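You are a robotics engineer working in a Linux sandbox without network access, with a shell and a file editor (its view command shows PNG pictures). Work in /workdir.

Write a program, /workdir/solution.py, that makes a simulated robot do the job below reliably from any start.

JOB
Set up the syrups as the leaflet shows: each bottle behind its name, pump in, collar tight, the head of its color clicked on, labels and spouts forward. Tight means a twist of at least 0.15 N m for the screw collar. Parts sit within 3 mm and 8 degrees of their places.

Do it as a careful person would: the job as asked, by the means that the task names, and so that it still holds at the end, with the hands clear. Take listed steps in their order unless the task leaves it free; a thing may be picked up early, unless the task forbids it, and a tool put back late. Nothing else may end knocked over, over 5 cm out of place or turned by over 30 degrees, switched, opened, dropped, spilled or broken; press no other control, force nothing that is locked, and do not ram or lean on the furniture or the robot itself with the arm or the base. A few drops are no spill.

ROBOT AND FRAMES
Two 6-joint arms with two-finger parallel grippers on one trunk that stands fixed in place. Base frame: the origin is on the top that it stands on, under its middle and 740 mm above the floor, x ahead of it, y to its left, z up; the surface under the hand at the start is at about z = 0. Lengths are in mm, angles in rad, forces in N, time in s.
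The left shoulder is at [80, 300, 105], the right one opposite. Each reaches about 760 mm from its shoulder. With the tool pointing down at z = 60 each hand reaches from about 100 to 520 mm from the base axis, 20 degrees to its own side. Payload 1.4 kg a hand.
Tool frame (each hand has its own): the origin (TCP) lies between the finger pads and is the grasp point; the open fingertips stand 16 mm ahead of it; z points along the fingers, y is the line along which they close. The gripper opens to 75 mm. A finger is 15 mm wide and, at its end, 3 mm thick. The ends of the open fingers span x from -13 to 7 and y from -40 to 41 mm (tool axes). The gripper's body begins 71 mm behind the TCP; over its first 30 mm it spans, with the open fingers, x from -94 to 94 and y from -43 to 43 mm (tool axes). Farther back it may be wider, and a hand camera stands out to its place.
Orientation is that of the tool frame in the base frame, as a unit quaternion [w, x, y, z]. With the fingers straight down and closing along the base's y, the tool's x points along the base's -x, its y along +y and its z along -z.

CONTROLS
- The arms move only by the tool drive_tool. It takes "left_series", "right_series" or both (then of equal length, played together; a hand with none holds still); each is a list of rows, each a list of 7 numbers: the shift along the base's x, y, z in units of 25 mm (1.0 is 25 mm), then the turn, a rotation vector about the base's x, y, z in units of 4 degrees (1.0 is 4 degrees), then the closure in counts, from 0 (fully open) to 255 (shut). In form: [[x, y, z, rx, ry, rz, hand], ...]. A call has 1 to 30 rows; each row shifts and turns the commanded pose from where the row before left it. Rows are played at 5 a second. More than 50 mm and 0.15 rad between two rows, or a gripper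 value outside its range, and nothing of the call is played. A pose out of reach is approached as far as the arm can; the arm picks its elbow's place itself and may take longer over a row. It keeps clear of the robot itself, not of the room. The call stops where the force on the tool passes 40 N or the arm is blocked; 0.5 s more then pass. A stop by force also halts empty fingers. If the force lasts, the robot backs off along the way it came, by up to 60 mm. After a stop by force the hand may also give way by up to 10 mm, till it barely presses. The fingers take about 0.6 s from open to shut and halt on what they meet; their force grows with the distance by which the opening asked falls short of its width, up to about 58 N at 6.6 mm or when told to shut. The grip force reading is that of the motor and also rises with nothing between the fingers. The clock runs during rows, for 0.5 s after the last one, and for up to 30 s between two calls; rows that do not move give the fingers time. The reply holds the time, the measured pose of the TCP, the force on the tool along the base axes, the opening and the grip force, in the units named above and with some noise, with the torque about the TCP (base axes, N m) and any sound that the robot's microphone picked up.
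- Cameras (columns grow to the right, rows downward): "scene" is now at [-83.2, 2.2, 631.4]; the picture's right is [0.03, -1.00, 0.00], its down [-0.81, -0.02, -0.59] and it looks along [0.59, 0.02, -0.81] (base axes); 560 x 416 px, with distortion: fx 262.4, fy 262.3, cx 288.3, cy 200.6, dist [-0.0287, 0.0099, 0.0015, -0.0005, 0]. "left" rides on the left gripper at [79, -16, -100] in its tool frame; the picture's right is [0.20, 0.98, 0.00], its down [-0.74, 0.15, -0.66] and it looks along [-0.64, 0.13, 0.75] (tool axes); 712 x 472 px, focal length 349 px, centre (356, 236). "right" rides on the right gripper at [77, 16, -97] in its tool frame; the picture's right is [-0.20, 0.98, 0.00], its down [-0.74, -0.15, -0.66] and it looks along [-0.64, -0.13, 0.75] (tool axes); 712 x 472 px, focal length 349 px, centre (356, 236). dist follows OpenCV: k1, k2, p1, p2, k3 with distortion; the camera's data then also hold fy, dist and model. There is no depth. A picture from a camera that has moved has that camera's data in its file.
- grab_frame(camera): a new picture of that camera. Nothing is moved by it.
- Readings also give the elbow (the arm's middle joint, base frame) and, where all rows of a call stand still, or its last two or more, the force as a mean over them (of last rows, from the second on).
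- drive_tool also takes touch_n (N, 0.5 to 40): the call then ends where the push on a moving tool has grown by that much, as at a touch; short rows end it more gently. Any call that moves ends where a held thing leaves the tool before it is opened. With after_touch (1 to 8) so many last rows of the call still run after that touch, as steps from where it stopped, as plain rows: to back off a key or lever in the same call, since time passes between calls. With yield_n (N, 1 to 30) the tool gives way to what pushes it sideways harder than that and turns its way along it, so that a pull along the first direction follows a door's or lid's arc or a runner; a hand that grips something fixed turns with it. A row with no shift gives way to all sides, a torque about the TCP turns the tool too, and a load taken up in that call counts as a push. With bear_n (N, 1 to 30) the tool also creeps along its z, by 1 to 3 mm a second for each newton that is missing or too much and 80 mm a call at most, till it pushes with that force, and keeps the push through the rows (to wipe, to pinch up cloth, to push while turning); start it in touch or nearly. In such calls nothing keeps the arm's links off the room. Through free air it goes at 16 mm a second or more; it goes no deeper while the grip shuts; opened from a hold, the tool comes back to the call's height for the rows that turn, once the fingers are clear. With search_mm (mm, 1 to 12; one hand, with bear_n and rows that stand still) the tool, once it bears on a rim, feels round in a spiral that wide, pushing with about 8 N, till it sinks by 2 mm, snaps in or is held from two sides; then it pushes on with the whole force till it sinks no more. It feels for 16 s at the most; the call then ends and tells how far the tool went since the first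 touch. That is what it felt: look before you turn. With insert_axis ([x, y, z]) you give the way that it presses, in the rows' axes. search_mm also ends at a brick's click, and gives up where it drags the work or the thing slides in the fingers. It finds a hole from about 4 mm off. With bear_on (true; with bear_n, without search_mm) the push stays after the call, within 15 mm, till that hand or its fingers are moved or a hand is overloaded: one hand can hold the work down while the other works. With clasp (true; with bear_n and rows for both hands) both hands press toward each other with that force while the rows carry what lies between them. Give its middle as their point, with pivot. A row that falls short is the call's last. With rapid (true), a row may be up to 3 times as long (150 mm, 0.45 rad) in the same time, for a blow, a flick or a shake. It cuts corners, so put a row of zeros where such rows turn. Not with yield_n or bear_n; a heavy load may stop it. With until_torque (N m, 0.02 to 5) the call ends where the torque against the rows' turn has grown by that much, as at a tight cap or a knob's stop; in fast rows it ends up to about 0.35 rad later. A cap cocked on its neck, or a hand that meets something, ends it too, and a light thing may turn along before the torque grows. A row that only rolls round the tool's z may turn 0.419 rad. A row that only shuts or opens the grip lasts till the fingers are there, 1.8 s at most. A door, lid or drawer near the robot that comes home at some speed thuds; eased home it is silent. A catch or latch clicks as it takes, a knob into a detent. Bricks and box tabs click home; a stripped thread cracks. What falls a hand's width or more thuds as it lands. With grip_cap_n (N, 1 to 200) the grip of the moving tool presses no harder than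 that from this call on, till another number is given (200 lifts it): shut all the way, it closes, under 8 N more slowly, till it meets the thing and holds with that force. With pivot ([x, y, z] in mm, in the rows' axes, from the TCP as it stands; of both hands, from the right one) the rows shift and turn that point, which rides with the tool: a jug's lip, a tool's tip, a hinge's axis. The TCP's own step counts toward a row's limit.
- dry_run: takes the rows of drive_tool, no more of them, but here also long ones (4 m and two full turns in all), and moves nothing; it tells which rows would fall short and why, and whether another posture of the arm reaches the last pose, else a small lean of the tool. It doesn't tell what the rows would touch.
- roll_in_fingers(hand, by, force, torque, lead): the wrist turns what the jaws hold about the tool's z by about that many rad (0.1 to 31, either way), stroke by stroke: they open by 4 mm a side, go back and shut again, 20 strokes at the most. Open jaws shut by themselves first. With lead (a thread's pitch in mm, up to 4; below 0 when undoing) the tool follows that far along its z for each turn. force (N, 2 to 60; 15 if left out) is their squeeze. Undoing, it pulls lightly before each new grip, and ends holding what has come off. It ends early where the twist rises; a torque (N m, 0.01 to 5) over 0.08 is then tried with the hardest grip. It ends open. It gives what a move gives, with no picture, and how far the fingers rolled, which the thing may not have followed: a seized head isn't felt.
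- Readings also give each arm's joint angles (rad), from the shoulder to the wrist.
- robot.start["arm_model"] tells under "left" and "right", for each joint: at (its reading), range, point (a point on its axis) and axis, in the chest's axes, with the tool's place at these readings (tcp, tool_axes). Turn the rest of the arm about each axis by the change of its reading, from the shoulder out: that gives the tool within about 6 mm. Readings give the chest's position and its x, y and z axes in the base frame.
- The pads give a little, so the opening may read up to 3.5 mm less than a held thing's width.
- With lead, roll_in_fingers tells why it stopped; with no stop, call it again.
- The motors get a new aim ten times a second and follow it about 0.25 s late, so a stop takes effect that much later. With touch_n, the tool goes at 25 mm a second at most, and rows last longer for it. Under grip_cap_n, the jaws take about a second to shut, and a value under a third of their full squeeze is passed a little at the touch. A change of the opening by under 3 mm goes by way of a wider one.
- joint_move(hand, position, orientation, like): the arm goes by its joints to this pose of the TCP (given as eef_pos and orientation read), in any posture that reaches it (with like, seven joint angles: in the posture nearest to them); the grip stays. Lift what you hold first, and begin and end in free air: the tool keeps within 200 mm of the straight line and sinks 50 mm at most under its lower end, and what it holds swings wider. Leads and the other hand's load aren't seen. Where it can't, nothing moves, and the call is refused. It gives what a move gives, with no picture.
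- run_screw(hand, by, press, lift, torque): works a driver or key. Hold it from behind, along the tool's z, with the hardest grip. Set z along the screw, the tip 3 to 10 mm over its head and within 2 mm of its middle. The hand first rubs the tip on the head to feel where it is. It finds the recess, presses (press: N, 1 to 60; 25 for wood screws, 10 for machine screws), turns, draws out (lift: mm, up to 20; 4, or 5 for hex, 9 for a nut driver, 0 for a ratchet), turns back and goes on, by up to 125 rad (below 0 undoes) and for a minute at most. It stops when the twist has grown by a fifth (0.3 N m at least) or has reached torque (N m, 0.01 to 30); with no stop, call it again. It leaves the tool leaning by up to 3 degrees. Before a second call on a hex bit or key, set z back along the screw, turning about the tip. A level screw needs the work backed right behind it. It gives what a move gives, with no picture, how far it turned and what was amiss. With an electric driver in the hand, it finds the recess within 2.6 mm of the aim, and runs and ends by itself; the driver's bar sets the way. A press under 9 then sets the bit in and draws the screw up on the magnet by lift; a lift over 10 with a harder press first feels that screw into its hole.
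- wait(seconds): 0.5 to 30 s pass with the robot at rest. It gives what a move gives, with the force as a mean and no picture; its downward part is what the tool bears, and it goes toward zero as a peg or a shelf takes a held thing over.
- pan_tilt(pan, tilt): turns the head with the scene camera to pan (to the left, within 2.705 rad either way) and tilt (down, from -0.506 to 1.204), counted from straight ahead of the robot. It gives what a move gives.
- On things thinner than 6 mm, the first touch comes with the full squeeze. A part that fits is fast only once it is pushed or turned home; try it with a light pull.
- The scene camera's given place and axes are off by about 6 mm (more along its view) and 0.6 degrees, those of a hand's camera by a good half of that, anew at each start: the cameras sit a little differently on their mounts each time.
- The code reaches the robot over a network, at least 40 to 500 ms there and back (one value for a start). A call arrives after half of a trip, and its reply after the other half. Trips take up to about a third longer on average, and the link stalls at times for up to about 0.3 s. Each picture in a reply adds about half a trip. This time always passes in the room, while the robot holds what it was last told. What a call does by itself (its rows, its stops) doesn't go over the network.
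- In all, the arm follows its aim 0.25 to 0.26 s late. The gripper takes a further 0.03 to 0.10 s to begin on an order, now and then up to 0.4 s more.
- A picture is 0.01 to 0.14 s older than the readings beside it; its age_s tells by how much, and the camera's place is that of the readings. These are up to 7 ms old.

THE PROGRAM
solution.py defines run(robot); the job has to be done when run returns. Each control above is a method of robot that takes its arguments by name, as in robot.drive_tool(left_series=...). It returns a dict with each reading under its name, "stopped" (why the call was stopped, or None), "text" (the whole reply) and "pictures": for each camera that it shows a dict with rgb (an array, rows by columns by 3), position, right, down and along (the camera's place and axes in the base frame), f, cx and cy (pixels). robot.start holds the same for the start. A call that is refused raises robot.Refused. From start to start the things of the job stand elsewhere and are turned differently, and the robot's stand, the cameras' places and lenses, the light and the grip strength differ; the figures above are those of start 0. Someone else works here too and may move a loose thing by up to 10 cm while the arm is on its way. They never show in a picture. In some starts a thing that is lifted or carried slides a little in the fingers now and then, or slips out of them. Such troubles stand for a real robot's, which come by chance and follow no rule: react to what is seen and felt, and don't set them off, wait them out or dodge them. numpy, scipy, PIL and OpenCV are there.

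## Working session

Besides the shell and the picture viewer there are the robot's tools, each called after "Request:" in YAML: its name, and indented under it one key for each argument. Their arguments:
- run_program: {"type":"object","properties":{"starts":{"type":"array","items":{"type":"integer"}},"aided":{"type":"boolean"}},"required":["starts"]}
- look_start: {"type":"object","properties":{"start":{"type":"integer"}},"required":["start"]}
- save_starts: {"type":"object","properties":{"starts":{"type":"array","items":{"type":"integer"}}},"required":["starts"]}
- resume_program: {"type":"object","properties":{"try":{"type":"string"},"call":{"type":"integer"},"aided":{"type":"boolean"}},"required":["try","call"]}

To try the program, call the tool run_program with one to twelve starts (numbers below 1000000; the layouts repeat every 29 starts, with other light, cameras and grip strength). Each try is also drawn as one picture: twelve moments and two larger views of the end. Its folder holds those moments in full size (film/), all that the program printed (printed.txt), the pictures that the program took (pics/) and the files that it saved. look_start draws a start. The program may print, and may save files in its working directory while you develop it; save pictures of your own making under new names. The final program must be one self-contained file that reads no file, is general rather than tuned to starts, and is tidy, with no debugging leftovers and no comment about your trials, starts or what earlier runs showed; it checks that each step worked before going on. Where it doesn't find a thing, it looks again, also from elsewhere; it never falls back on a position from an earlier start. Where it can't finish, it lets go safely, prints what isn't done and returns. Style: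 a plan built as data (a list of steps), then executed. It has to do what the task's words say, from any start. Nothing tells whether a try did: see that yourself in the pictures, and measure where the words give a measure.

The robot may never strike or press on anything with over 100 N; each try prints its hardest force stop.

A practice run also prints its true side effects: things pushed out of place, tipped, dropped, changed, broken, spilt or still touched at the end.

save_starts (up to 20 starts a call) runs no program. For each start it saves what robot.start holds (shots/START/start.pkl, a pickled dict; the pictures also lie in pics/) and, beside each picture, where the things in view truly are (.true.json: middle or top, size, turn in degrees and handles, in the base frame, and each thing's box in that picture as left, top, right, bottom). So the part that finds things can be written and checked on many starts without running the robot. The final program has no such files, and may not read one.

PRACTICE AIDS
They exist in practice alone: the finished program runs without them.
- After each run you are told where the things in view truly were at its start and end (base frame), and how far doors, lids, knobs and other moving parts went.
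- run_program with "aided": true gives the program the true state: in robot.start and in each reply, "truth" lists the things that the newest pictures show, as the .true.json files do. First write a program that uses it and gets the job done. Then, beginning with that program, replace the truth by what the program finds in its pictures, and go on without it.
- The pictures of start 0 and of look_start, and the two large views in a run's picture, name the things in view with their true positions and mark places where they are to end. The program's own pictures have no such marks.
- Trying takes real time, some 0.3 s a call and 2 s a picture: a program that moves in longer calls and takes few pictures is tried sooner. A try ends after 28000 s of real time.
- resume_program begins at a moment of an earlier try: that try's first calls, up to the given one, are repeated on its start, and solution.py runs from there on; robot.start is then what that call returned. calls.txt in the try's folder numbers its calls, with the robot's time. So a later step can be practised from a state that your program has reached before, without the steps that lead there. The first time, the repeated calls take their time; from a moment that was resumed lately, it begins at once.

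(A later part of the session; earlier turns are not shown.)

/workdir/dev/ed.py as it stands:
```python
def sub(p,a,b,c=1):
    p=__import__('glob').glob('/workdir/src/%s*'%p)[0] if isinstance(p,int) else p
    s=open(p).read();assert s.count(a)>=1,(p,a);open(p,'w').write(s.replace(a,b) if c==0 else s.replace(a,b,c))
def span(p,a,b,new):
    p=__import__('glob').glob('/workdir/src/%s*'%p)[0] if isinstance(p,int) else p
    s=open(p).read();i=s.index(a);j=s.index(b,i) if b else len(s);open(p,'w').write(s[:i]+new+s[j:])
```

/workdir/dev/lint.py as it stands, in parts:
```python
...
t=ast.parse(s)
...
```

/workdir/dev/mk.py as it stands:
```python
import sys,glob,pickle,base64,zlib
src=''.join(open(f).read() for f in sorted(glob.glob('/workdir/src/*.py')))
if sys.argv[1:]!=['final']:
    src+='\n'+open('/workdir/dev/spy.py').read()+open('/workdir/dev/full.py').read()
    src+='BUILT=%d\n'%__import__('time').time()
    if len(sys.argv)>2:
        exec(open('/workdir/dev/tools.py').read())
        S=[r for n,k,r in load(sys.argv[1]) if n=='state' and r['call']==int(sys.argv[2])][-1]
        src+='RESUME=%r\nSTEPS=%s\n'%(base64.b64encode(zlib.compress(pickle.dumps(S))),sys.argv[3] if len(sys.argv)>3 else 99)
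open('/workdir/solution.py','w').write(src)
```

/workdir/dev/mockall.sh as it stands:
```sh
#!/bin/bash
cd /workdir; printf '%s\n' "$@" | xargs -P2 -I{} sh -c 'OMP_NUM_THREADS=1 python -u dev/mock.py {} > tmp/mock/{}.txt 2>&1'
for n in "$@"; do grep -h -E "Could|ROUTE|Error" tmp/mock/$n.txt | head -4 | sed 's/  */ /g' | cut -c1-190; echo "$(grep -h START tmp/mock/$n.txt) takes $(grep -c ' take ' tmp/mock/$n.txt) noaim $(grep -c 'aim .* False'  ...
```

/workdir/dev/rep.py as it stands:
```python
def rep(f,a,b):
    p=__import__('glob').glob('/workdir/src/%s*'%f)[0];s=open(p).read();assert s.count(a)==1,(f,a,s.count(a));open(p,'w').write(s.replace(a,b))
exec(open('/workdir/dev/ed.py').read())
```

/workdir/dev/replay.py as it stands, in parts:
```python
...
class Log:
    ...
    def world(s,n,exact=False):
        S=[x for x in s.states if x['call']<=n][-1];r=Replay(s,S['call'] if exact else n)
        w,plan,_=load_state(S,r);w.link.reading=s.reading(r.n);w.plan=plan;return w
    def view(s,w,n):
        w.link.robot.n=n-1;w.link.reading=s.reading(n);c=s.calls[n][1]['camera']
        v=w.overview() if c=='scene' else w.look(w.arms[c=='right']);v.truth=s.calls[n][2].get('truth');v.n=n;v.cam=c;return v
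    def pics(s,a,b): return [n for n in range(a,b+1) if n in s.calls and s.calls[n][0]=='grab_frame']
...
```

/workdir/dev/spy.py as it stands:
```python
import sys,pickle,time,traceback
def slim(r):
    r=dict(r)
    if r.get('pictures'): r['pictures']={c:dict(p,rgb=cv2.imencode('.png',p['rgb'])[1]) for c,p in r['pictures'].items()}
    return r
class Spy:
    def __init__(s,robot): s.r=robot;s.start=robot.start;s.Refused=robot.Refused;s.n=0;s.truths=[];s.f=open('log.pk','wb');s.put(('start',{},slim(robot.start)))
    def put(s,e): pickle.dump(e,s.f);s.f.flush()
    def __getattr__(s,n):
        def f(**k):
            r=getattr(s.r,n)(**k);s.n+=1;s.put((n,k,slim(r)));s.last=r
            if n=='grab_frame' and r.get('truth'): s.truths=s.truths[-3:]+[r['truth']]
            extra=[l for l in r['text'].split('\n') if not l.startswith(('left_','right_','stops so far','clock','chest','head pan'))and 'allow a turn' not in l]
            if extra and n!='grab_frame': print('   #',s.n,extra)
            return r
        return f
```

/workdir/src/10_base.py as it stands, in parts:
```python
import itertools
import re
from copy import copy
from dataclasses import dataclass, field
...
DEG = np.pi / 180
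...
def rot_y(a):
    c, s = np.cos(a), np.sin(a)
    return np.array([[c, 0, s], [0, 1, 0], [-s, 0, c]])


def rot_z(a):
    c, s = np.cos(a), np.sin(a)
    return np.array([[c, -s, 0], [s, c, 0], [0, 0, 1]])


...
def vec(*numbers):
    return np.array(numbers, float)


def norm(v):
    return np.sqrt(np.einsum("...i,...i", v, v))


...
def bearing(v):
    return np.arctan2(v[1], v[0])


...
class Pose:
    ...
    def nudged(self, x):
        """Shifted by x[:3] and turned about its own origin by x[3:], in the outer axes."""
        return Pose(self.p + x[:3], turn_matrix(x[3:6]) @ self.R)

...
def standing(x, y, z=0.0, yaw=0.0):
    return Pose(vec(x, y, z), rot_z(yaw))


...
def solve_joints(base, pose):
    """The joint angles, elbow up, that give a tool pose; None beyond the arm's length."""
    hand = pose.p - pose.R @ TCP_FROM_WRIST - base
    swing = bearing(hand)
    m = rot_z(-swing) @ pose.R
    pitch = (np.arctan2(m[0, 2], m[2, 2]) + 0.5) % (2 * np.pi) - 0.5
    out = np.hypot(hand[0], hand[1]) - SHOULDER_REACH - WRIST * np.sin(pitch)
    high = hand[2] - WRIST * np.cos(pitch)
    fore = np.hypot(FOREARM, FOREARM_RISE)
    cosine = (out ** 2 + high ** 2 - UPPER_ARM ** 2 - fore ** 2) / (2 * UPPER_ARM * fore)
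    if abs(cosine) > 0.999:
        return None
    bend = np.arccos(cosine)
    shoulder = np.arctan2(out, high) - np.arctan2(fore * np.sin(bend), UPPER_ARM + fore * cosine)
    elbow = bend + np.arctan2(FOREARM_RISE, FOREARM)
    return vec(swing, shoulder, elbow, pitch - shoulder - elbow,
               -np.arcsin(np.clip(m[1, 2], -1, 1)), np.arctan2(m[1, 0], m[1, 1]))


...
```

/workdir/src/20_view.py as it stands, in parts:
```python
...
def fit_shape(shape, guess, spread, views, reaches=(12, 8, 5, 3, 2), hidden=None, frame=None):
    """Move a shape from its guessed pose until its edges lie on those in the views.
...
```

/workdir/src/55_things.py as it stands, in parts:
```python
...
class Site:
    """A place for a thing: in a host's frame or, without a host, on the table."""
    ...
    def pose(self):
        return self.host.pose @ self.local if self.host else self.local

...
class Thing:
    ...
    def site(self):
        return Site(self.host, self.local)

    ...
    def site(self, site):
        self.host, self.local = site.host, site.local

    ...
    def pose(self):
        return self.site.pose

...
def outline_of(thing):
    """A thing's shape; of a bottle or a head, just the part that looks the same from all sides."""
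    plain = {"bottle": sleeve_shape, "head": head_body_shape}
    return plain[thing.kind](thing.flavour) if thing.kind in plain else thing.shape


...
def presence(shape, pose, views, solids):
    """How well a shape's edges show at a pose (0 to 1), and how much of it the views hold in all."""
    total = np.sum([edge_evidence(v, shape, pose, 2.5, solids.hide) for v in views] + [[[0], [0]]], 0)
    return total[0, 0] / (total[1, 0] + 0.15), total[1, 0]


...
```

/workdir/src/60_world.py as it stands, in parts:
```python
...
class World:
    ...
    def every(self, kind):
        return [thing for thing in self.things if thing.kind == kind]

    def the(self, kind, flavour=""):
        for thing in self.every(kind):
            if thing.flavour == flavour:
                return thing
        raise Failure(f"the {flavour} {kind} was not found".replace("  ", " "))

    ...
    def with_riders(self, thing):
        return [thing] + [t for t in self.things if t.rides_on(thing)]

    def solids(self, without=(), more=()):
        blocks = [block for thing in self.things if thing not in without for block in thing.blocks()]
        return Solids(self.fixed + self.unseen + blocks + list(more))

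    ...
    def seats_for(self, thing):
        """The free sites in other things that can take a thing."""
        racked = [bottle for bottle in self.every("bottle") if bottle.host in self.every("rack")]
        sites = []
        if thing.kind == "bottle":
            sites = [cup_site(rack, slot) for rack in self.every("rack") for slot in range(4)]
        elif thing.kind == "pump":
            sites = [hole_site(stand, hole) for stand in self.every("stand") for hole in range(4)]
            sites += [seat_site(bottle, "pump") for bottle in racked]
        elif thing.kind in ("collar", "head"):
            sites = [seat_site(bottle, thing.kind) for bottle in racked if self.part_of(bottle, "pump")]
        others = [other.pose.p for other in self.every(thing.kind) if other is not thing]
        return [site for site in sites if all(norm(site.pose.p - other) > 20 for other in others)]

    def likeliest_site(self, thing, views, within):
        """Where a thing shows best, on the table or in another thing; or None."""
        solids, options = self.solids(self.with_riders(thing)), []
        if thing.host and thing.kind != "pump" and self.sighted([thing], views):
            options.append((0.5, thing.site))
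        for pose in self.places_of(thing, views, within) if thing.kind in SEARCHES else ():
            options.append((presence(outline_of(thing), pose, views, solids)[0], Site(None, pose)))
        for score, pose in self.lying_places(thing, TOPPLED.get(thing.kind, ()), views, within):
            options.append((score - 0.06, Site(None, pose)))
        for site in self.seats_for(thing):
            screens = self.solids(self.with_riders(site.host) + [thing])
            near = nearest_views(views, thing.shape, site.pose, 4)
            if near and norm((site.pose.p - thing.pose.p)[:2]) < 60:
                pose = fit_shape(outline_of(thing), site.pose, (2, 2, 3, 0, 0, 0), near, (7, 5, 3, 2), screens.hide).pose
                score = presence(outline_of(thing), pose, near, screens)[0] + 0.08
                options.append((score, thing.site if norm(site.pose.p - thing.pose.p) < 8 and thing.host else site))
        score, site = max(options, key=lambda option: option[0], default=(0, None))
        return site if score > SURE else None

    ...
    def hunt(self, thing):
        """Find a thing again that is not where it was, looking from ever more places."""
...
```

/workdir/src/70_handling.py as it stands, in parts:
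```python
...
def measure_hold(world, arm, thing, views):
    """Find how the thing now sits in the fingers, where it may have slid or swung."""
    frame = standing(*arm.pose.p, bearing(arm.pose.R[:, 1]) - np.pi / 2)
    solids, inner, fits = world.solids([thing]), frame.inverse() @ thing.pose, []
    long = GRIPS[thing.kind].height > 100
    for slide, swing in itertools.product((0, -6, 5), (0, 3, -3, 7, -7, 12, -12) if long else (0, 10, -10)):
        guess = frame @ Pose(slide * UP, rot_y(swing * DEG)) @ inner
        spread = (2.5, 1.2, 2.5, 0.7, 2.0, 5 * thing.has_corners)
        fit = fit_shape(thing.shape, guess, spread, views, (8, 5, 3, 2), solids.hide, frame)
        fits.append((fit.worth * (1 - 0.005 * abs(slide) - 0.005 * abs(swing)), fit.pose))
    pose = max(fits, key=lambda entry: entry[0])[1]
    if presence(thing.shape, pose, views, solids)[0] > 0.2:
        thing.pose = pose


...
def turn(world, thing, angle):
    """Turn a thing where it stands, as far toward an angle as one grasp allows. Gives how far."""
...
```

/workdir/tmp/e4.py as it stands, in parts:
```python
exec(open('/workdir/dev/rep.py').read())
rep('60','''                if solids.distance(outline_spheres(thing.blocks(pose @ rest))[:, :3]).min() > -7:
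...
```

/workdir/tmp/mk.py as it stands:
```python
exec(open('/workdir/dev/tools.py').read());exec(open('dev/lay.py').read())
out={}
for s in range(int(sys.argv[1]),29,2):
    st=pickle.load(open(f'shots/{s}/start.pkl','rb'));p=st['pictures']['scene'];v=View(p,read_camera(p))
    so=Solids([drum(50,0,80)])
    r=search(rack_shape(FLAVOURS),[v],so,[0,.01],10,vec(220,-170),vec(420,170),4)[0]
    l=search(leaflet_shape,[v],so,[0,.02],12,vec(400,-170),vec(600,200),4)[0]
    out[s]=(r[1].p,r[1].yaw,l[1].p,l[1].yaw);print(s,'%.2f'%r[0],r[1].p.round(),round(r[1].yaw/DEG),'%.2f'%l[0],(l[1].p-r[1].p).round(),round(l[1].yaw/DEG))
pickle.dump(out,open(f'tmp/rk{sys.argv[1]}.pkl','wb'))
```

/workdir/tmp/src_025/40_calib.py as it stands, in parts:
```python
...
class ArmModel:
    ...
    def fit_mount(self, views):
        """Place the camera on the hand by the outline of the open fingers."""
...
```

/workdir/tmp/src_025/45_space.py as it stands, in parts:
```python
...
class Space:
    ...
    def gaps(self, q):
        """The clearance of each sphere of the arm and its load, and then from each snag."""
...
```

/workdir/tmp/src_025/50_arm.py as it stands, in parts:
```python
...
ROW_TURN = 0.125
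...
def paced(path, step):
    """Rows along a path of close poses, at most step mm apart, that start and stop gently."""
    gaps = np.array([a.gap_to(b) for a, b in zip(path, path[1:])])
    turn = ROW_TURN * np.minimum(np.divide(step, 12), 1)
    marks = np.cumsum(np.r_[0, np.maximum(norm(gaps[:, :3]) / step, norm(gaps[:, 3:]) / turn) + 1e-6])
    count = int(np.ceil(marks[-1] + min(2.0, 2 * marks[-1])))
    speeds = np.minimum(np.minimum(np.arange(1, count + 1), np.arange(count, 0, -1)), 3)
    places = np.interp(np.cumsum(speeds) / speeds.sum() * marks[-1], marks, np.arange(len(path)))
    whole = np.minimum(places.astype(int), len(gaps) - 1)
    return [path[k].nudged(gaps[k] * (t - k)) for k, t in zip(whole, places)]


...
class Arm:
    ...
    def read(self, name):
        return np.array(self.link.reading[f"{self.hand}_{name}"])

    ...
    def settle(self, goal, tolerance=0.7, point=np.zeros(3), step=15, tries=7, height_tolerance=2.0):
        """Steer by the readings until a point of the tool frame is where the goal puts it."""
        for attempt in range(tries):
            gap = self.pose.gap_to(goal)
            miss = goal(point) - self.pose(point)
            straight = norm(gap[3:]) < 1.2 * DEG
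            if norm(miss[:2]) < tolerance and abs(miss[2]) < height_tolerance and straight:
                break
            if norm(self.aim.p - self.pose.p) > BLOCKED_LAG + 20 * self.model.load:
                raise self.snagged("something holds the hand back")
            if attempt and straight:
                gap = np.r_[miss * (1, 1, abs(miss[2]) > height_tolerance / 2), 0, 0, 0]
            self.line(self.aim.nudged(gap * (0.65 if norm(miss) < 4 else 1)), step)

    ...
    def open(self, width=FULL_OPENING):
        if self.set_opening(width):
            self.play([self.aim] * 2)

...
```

```bash
cd /workdir; cat src/30_shapes.py src/40_calib.py | head -360
```

```text
# ------------------------------------------------------------------ shapes
# Each thing's frame has its origin in the middle of its foot, z up, and x toward its back.

FLAVOURS = tuple(HUES)
CUP_SPACING, CUP_RADIUS, CUP_RIM, CUP_FLOOR = 80.0, 29.7, 44.0, 16.0
BOARD_FRONT, BOARD_BACK, BOARD_HALF, BOARD_TOP = -54.5, 38.0, 165.0, 14.0
TAG_FOOT, TAG_TOP, TAG_HALF = (-53.9, 16.4), (-35.1, 34.8), 36.0
BOTTLE_RADIUS, BOTTLE_HEIGHT, NECK_RADIUS = 26.0, 155.0, 14.0
SLEEVE, LABEL_HALF = (33.0, 97.0), 77.5 * DEG
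PUMP_FLANGE, PUMP_BOSS, PUMP_LENGTH = 126.0, 148.0, 170.0
STAND_TOP, STAND_HALF, SHELF_HALF, TRAY_HALF, PUMP_SPACING = 135.0, 110.3, 22.0, 39.0, 50.0
LEAFLET_HALF, LEAFLET_DEPTH, LEAFLET_HEIGHT = 210.0, 150.0, 264.0
COLLAR_RADIUS, COLLAR_HEIGHT = 17.8, 20.0
HEAD_RADIUS, SKIRT_RADIUS, HEAD_HEIGHT, SPOUT_LENGTH = 13.0, 10.6, 24.0, 41.0
PUMP_SEAT = BOTTLE_HEIGHT - PUMP_FLANGE     # the heights of the parts' feet over the bottle's
COLLAR_LOOSE, COLLAR_TIGHT, HEAD_SEAT = 148.0, 142.0, 187.0


def finger_shape(opening):
    outline = (((-17.6, 0.1, 2), (-48.1, 2.1, -32), (-1, 0, 1), 20),
               ((6.2, 7.7, -12), (6.2, 21.9, -46), (0, 1, 0), 16),
               ((6.0, 3.45, 12), (6.0, 6.25, -4), (0, 1, 0), 12),
               ((6.0, 0.8, 15.8), (6.0, 2.0, 15.8), (0, 0, 1), 3))
    half = vec(0, opening / 2, 0)
    edges = [line_edge((start + half) * side, (end + half) * side, out * side, "dark", count)
             for start, end, out, count in outline for side in (vec(1, 1, 1), vec(1, -1, 1))]
    return lambda eye: edges


def cup_offset(slot):
    return vec(0, (1.5 - slot) * CUP_SPACING, 0)


def rack_shape(names):
    """names: the flavour on each tag, from left to right."""
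    (foot_x, foot_z), (top_x, top_z) = TAG_FOOT, TAG_TOP

    def shape(eye):
        edges = [line_edge((BOARD_FRONT, -160, 0), (BOARD_FRONT, 160, 0), (-1, 0, -1), "dark", 16)]
        for slot, name in enumerate(names):
            cup = [arc_edge(CUP_RADIUS, CUP_RIM, 0, 2 * np.pi, "ridge", count=20),
                   line_edge((foot_x, -32, foot_z), (foot_x, 32, foot_z), (-1, 0, -1), name),
                   line_edge((top_x, -32, top_z), (top_x, 32, top_z), (1, 0, 1), name),
                   line_edge((BOARD_BACK, -40, BOARD_TOP), (BOARD_BACK, 40, BOARD_TOP),
                             (1, 0, 1), "dark", 5)]
            cup += [line_edge((foot_x, s * TAG_HALF, foot_z), (top_x, s * TAG_HALF, top_z),
                              (0, s, 0), name, 5) for s in (1, -1)]
            edges += placed(cup, Pose(cup_offset(slot)))
        return edges
    return shape


def sleeve_shape(name):
    def shape(eye):
        front, (low, high) = facing(eye, BOTTLE_RADIUS), SLEEVE
        sides = ((low + 1, low + 8, name, 4), (low + 10, high - 14, "any", 8), (high - 12, high - 1, name, 5))
        return [edge for side in sides for edge in side_edges(eye, BOTTLE_RADIUS, *side)] + [
            arc_edge(BOTTLE_RADIUS, low, *front, name + " on syrup", -UP),
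            arc_edge(BOTTLE_RADIUS, high, *front, name + " on syrup", UP)]
    return shape


def bottle_shape(name):
    sleeve = sleeve_shape(name)
    return lambda eye: (sleeve(eye) + side_edges(eye, 24.1, 99, 108, "any", 3)
                        + [end_edge(eye, 23.8, 110, 1, "any", 10)] + side_edges(eye, 13.4, 135, 153, "any", 4))


def collar_shape(eye):
    return side_edges(eye, COLLAR_RADIUS, 2, 18, "dark", 6) + [
        end_edge(eye, 17.0, COLLAR_HEIGHT, 1, "dark", 18), end_edge(eye, 17.2, 0, -1, "dark", 18)]


def head_body_shape(name):
    def shape(eye):
        return side_edges(eye, SKIRT_RADIUS, 1, 12, name, 6) + [
            end_edge(eye, SKIRT_RADIUS, 0, -1, name), end_edge(eye, HEAD_RADIUS, 23.2, 1, name)]
    return shape


def spout_shape(name):
    def tube(eye, root, tip, count):
        side = unit(np.cross(tip - root, eye - root))
        return [line_edge(root + 3 * out, tip + 3 * out, out, name, count) for out in (side, -side)]

    return lambda eye: (tube(eye, vec(-17, 0, 18.6), vec(-33, 0, 18.1), 7)
                        + tube(eye, vec(-36.1, 0, 15), vec(-38.2, 0, 10.5), 4))


def head_shape(name):
    body, spout = head_body_shape(name), spout_shape(name)
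    return lambda eye: body(eye) + spout(eye)


def pump_shape(eye, look="any"):
    parts = ((2.9, 3, 75, 14, None), (2.9, 77, 90, 4, 8.6), (8.6, 91, 122, 7, None),
             (6.85, 131, 146, 5, None), (3.9, 152, 168, 6, None))
    return [edge for radius, low, high, count, top_radius in parts
            for edge in side_edges(eye, radius, low, high, look, count, top_radius)] + [
        end_edge(eye, 13.2, PUMP_FLANGE + 0.4, -1, look), end_edge(eye, 2.9, PUMP_LENGTH, 1, look, 3)]


def stand_shape(eye):
    near = 1 if eye[0] > 0 else -1
    tray, shelf = near * TRAY_HALF, near * SHELF_HALF
    edges = [line_edge((x, -104, z), (x, 104, z), (x, 0, up), "any", 12) for x, z, up in (
        (tray, 0, -40), (-tray, 5, 40), (shelf, STAND_TOP - 4.3, -20), (-shelf, STAND_TOP, 20))]
    for side in (1, -1):
        outer, inner, out = side * STAND_HALF, side * (STAND_HALF - 5.3), (0, side, 0)
        far = outer if eye[1] * side > STAND_HALF else inner
        edges += [line_edge((shelf, outer, STAND_TOP), (-shelf, outer, STAND_TOP), out, "any", 4),
                  line_edge((shelf, outer, 8), (shelf, outer, 128), out, "any"),
                  line_edge((shelf, inner, 8), (shelf, inner, 128), out, "any"),
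                  line_edge((-shelf, far, 8), (-shelf, far, 105), out, "any")]
    return edges


def leaflet_shape(eye):
    half, depth, height = LEAFLET_HALF, LEAFLET_DEPTH, LEAFLET_HEIGHT
    return [line_edge((0, -half, 3), (0, half, 3), (-1, 0, -1), "any", 16),
            line_edge((depth, -half, height), (depth, half, height), UP, "any", 16)] + [
        line_edge((0, y, 3), (depth, y, height), (0, y, 0), "any", 14) for y in (half, -half)]


# ------------------------------------------------------------- calibration

# How far an arm may be off: joint zeros, its base's place, and its camera on the hand.
ARM_SPREAD = np.concatenate([vec(1.5, 1.5, 1.5, 4, 4, 4) * DEG, [10, 10, 10], vec(.3, .3, .01) * DEG,
                             [5, 5, 5], vec(.4, .4, .4) * DEG])
VIEW_SLACK = vec(0.3, 0.3, 0.3, 0.06 * DEG, 0.06 * DEG, 0.06 * DEG)


def read_pose(reply, hand):
    w, x, y, z = reply[hand + "_orientation"]
    return Pose(vec(*reply[hand + "_eef_pos"]), Rotation.from_quat([x, y, z, w]).as_matrix())


def read_camera(picture):
    axes = np.array([picture["right"], picture["down"], picture["along"]]).T
    return Pose(vec(*picture["position"]), Rotation.from_matrix(axes).as_matrix())


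class ArmModel:
    """Relates the motors' angles to where the fingers and the camera truly are."""

    def __init__(self, start, hand):
        self.hand = hand
        joints = np.array(start["arm_model"][hand]["point"])
        self.base = vec(joints[0, 0], joints[0, 1], joints[1, 2] + round(start["chest position"][2]))
        self.given_mount = read_pose(start, hand).inverse() @ read_camera(start["pictures"][hand])
        self.errors = np.zeros(18)
        self.load = 0.0
        self.snags = np.zeros((0, 6))   # the postures in which the arm has been stopped

    def foot(self, errors=None):
        return Pose(self.base).nudged((self.errors if errors is None else errors)[6:12])

    def mount(self, errors=None):
        return self.given_mount.nudged((self.errors if errors is None else errors)[12:])

    def posture(self, q, errors=None):
        """The true pose of the tool and the true places of the joints."""
        errors = self.errors if errors is None else errors
        tool, points, _ = chain(np.zeros(3), q + errors[:6] + sag(self.base, q, self.load))
        foot = self.foot(errors)
        return foot @ tool, foot(points)

    def tool(self, q, errors=None):
        return self.posture(q, errors)[0]

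    def camera(self, q, errors=None):
        return self.tool(q, errors) @ self.mount(errors)

    def motors_for(self, pose):
        q = solve_joints(np.zeros(3), self.foot().inverse() @ pose)
        if q is None:
            return None
        q = q - self.errors[:6]
        return q - sag(self.base, q - sag(self.base, q, self.load), self.load)

    def view(self, picture, opening):
        q = solve_joints(self.base, read_camera(picture) @ self.given_mount.inverse())
        view = View(picture, self.camera(q), self.tool(q), opening)
        view.model, view.q = self, q
        return view

    def fit_mount(self, views):
        """Place the camera on the hand by the outline of the open fingers."""
        first = views[0]
        picture = dict(rgb=np.mean([v.rgb for v in views], 0), f=first.focal[0],
                       cx=first.centre[0] + 0.5, cy=first.centre[1] + 0.5)
        mean, shape = View(picture, self.given_mount), finger_shape(first.opening)
        fits = [fit_shape(shape, Pose(self.given_mount.R @ shift), (5, 5, 5, .3, .3, .3), [mean])
                for shift in itertools.product((-4, 0, 4), (-4, 0, 4), (-10, 0, 10))]
        best = max(fits, key=lambda fit: match_edges(mean, shape, fit.pose, 1)[2].sum())
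        self.errors[12:] = self.given_mount.gap_to(best.pose.inverse() @ self.given_mount)
        return best.support > 0.85


def find_tracks(views):
    """Points seen in three or more views: their places, and (view, point, pixel) of each sighting."""
    sift = cv2.SIFT_create(1500, contrastThreshold=0.015, enable_precise_upscale=True)
    pixels, looks = [], []
    for view in views:
        mask = cv2.erode(view.map("open"), np.ones((21, 21), np.uint8))
        keys, described = sift.detectAndCompute(cv2.cvtColor(view.rgb, cv2.COLOR_RGB2GRAY), mask)
        pixels.append(np.array([k.pt for k in keys]))
        looks.append(unit(np.sqrt(described)) if len(keys) > 20 else None)
    parent = {}

    def root(node):
        while parent.setdefault(node, node) != node:
            node = parent[node]
        return node

    for i, j in itertools.combinations([k for k, d in enumerate(looks) if d is not None], 2):
        apart = 2 - 2 * looks[i] @ looks[j].T
        nearest, two = apart.argmin(1), np.partition(apart, 1, axis=1)
        mine = np.flatnonzero((two[:, 0] < 0.6 * two[:, 1])
                              & (apart.argmin(0)[nearest] == np.arange(len(nearest))))
        if len(mine) < 15:
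            continue
        a, b = ((pixels[k][m] - views[k].centre) / views[k].focal
                for k, m in ((i, mine), (j, nearest[mine])))
        agree = cv2.findEssentialMat(a, b, np.eye(3), cv2.RANSAC, 0.99, 0.003, 100)[1]
        if agree is not None and agree.sum() >= 15:
            for m in mine[agree.ravel() > 0]:
                parent[root((i, m))] = root((j, nearest[m]))
    groups = {}
    for node in list(parent):
        groups.setdefault(root(node), []).append(node)
    points, sightings = [], []
    for group in groups.values():
        if len(group) < 3 or len({i for i, _ in group}) < len(group):
            continue
        rays = np.array([views[i].rays(pixels[i][m]) for i, m in group])
        eyes = np.array([views[i].camera.p for i, _ in group])
        across = np.eye(3) - rays[:, :, None] * rays[:, None]
        if np.linalg.eigvalsh(across.sum(0))[0] < 0.03:
            continue
        point = np.linalg.solve(across.sum(0), np.einsum("nij,nj->i", across, eyes))
        depth = ((point - eyes) * rays).sum(1)
        if 60 < depth.min() < 1000 and (depth > 0.97 * norm(point - eyes)).all():
            sightings += [(i, len(points), *pixels[i][m]) for i, m in group]
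            points.append(point)
    return np.reshape(points, (-1, 3)), np.reshape(sightings, (-1, 4))


def pixel_slopes(view, points):
    """How the points' pixels change with their place (n, 2, 3) and with the camera (n, 2, 6)."""
    reach = points - view.camera.p
    local = reach @ view.camera.R
    flat = np.concatenate([np.tile(np.eye(2), (len(points), 1, 1)),
                           -(local[:, :2] / local[:, 2:])[:, :, None]], 2)
    by_place = flat * (view.focal[0] / local[:, 2])[:, None, None] @ view.camera.R.T
    return by_place, np.concatenate([-by_place, np.cross(by_place, reach[:, None])], 2)


class Calibration:
    """Adjusts both arm models until all their pictures agree with each other and with the table."""

    def __init__(self, models, views):
        self.models, self.views = models, views
        self.spreads = []
        for model in models:
            placed = model.fit_mount([v for v in views if v.model is model])
            self.spreads.append(ARM_SPREAD * np.repeat([1, 0.1 if placed else 1, 0.5], [12, 3, 3]))
        self.expected = [model.errors.copy() for model in models]
        for view in views:
            view.camera, view.tool = view.model.camera(view.q), view.model.tool(view.q)
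        self.points, self.sightings = find_tracks(views)
        if len(self.points) < 60:
            raise Failure("too little texture in view to calibrate the arms")
        for scale in np.geomspace(25, 0.7, 12):
            self.step(scale, [], 0)

    def anchor(self, things):
        """Tie the models to the table by things that are known to stand on it."""
        drop = np.median([thing.pose.p[2] for thing in things]) * UP
        self.points -= drop
        for model in self.models:
            model.errors[6:9] -= drop
        for view in self.views:
            view.camera = view.camera.shifted(-drop)
        for thing in things:
            thing.pose = thing.pose.shifted(-thing.pose.p[2] * UP)
        for reach in (10, 8, 6, 4, 3, 2, 2):
            self.step(0.7, things, reach)

    def step(self, scale, things, reach):
        """One Gauss-Newton step over the cameras, the arm errors, the things and the points."""
        arms_at = 6 * len(self.views)
        things_at = arms_at + 18 * len(self.models)
        size = things_at + 3 * len(things)
        normal, pull = 1e-3 * np.eye(size), np.zeros(size)
        point_normal = np.tile(1e-3 * np.eye(3), (len(self.points), 1, 1))
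        point_pull = np.zeros((len(self.points), 3))
        coupling = np.zeros((len(self.points), 3, size))

        def add(columns, slope, miss, weight):
            normal[np.ix_(columns, columns)] += slope.T * weight @ slope
            pull[columns] -= slope.T @ (weight * miss)

        for i, view in enumerate(self.views):
            own = np.arange(6 * i, 6 * i + 6)
            seen = self.sightings[self.sightings[:, 0] == i]
            which = seen[:, 1].astype(int)
            miss = view.project(self.points[which]) - seen[:, 2:]
            weight = 4 / (1 + (norm(miss) / scale) ** 2)
            by_place, by_camera = pixel_slopes(view, self.points[which])
            add(own, by_camera.reshape(-1, 6), miss.ravel(), np.repeat(weight, 2))
            weighted = by_place.transpose(0, 2, 1) * weight[:, None, None]
            point_normal[which] += weighted @ by_place
            point_pull[which] -= np.einsum("nij,nj->ni", weighted, miss)
            coupling[which, :, 6 * i:6 * i + 6] = weighted @ by_camera

            model = view.model
            told = model.camera(view.q)
            by_errors = np.array([told.gap_to(model.camera(view.q, model.errors + e))
                                  for e in 1e-4 * np.eye(18)]).T / 1e-4
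            miss = told.gap_to(view.camera)
            trust = 1 / (1 + norm(miss / VIEW_SLACK) ** 2 / (25 * scale ** 2 + 12))
            add(np.r_[own, arms_at + 18 * self.models.index(model) + np.arange(18)],
                np.hstack([np.eye(6), -by_errors]), miss, trust / VIEW_SLACK ** 2)

            for k, thing in enumerate(things):
                found, across, weight, _ = match_edges(view, thing.shape, thing.pose, reach)
                eye = thing.pose.inverse()(view.camera.p)
                points = thing.pose(np.vstack([e.points for e in thing.shape(eye)]))
                use = weight > 0
                miss = ((view.project(points) - found) * across).sum(1)[use]
                by_place, by_camera = (np.einsum("ni,nij->nj", across[use], s)
                                       for s in pixel_slopes(view, points[use]))
                by_turn = (by_place * np.cross(UP, points[use] - thing.pose.p)).sum(1)
                add(np.r_[own, things_at + 3 * k + np.arange(3)],
                    np.column_stack([by_camera, by_place[:, :2], by_turn * thing.has_corners]), miss,
                    0.5 * weight[use] / (1 + (miss / (0.4 * reach)) ** 2) ** 2)
        for k, model in enumerate(self.models):
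            add(arms_at + 18 * k + np.arange(18), np.eye(18), model.errors - self.expected[k],
                self.spreads[k] ** -2.0)
        inverse = np.linalg.inv(point_normal)
        solved = (inverse @ coupling).reshape(-1, size)
        change = np.linalg.solve(normal - coupling.reshape(-1, size).T @ solved,
                                 pull - solved.T @ point_pull.ravel())
        self.points += np.einsum("nij,nj->ni", inverse, point_pull - coupling @ change)
        for k, model in enumerate(self.models):
            model.errors += change[arms_at + 18 * k:][:18]
        for i, view in enumerate(self.views):
            view.camera = view.camera.nudged(change[6 * i:][:6])
            view.tool = view.camera @ view.model.mount().inverse()
        for k, thing in enumerate(things):
            x, y, turn = change[things_at + 3 * k:][:3]
            thing.pose = thing.pose.nudged(vec(x, y, 0, 0, 0, turn))
```

```bash
cd /workdir; cat > tmp/e5.py <<'EOF'
exec(open('/workdir/dev/rep.py').read())
rep('10','''import itertools
import re
''','''"""Sets up four syrup bottles in their rack: pump in, collar tight, head on, label and spout forward.

The hands first survey the table. Those pictures calibrate both arms and place a model of each thing.
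The job is a list of steps (make_plan) that execute takes in turn. Each step checks its outcome by sight,
touch or sound; after a failed one the hands draw back, look for what is missing, and try it again.

Lengths are in mm and angles in radians, unless said otherwise.
"""
import itertools
import re
''')
rep('10','''    swing = bearing(hand)
    m = rot_z(-swing) @ pose.R''','''    slew = bearing(hand)
    m = rot_z(-slew) @ pose.R''')
rep('10','return vec(swing, shoulder','return vec(slew, shoulder')
rep('30','''# Each thing's frame has its origin in the middle of its foot, z up, and x toward its back.
''','''# Each thing's frame has its origin in the middle of its foot, z up, and x toward its back.
# A shape is a function that gives the edges which show from an eye's place in that frame.
''')
rep('40','''            placed = model.fit_mount(''','''            mounted = model.fit_mount(''')
rep('40','''0.1 if placed else 1''','''0.1 if mounted else 1''')
rep('40','''            x, y, turn = change[things_at + 3 * k:][:3]
            thing.pose = thing.pose.nudged(vec(x, y, 0, 0, 0, turn))''','''            x, y, yaw = change[things_at + 3 * k:][:3]
            thing.pose = thing.pose.nudged(vec(x, y, 0, 0, 0, yaw))''')
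rep('50','''    turn = ROW_TURN * np.minimum(np.divide(step, 12), 1)''','''    angle = ROW_TURN * np.minimum(np.divide(step, 12), 1)''')
rep('50','''norm(gaps[:, 3:]) / turn)''','''norm(gaps[:, 3:]) / angle)''')
rep('50','''        for attempt in range(tries):''','''        for count in range(tries):''')
rep('50','''            if attempt and straight:''','''            if count and straight:''')
rep('60','''        racked = [bottle for''','''        bottles = [bottle for''')
rep('60','''"pump") for bottle in racked]''','''"pump") for bottle in bottles]''')
rep('60','''for bottle in racked if self''','''for bottle in bottles if self''')
rep('60','''        solids, options = self.solids(self.with_riders(thing)), []
''','''        shape, solids, options = outline_of(thing), self.solids(self.with_riders(thing)), []
''')
rep('60','''options.append((presence(outline_of(thing), pose, views, solids)[0], Site(None, pose)))''','''options.append((presence(shape, pose, views, solids)[0], Site(None, pose)))''')
rep('60','''fit_shape(outline_of(thing), site.pose,''','''fit_shape(shape, site.pose,''')
rep('60','''presence(outline_of(thing), pose, near, screens)''','''presence(shape, pose, near, screens)''')
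rep('70','''    for slide, swing in itertools''','''    for slide, sway in itertools''')
rep('70','''rot_y(swing * DEG)''','''rot_y(sway * DEG)''')
EOF
python tmp/e5.py; python dev/lint.py | head; cat > tmp/q5.py <<'EOF'
exec(open('/workdir/dev/replay.py').read())
L=Log('027_start2');w=L.world(307);t=w.the('head','raspberry');t.pose=standing(237,79,201)
V=[L.view(w,n) for n in L.pics(308,321)];print([v.n for v in V])
w.look_round=lambda t:V[:4];it=iter(V[4:]);w.look=lambda a:next(it);w.aim_camera=lambda *a:True;w.park=lambda *a:None
w.hunt(t);print(t.pose.p.round(),t.pose.lean/DEG,[(str(h),h.pose.p.round(),h.moves) for h in w.every('head')])
L2=[L.view(w,n) for n in L.pics(343,357)];w.look_round=lambda t:L2[:4];it=iter(L2[4:]);h=w.the('head','lavender');w.hunt(h);print(h.pose.p.round(),h.pose.lean/DEG,h.pose.yaw/DEG,[u for u in L2[-1].truth if 'head' in u['name']][:4])
EOF
OMP_NUM_THREADS=1 python tmp/q5.py 2>&1 | cut -c1-600 | head -20 & bash dev/mockall.sh 11 | head; wait
```

```text
unused top run
unused local finger_shape eye
unused local rack_shape eye
unused local leaflet_shape eye
unused local stopover site
2818 lines
[308, 312, 313, 314, 317, 319, 321]
[181. 170.  25.] 180.0 [('lemon head', array([190.,  40.,   0.]), 0), ('raspberry head', array([181., 170.,  25.]), 0), ('mint head', array([206., -53.,   0.]), 0), ('lavender head', array([196., 145.,   0.]), 0)]
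Traceback (most recent call last):
  File "/workdir/tmp/q5.py", line 6, in <module>
    L2=[L.view(w,n) for n in L.pics(343,357)];w.look_round=lambda t:L2[:4];it=iter(L2[4:]);h=w.the('head','lavender');w.hunt(h);print(h.pose.p.round(),h.pose.lean/DEG,h.pose.yaw/DEG,[u for u in L2[-1].truth if 'head' in u['name']][:4])
        ~~~~~~^^^^^
  File "<string>", line 14, in view
  File "/workdir/tmp/q5.py", line 4, in <lambda>
    w.look_round=lambda t:V[:4];it=iter(V[4:]);w.look=lambda a:next(it);w.aim_camera=lambda *a:True;w.park=lambda *a:None
                                                               ~~~~^^^^
StopIteration
START 11 clock 1267 calls 609 pics 276 cpu 118 takes 20 noaim 2 strokes 30 50 60 80
```

```bash
cd /workdir; python dev/mk.py; python -c "import ast;ast.parse(open('solution.py').read())"; rm -rf tmp/src_028; cp -r src tmp/src_028; df -h . | tail -1
```

```text
/dev/vda        252G   14G   69G  17% /
```

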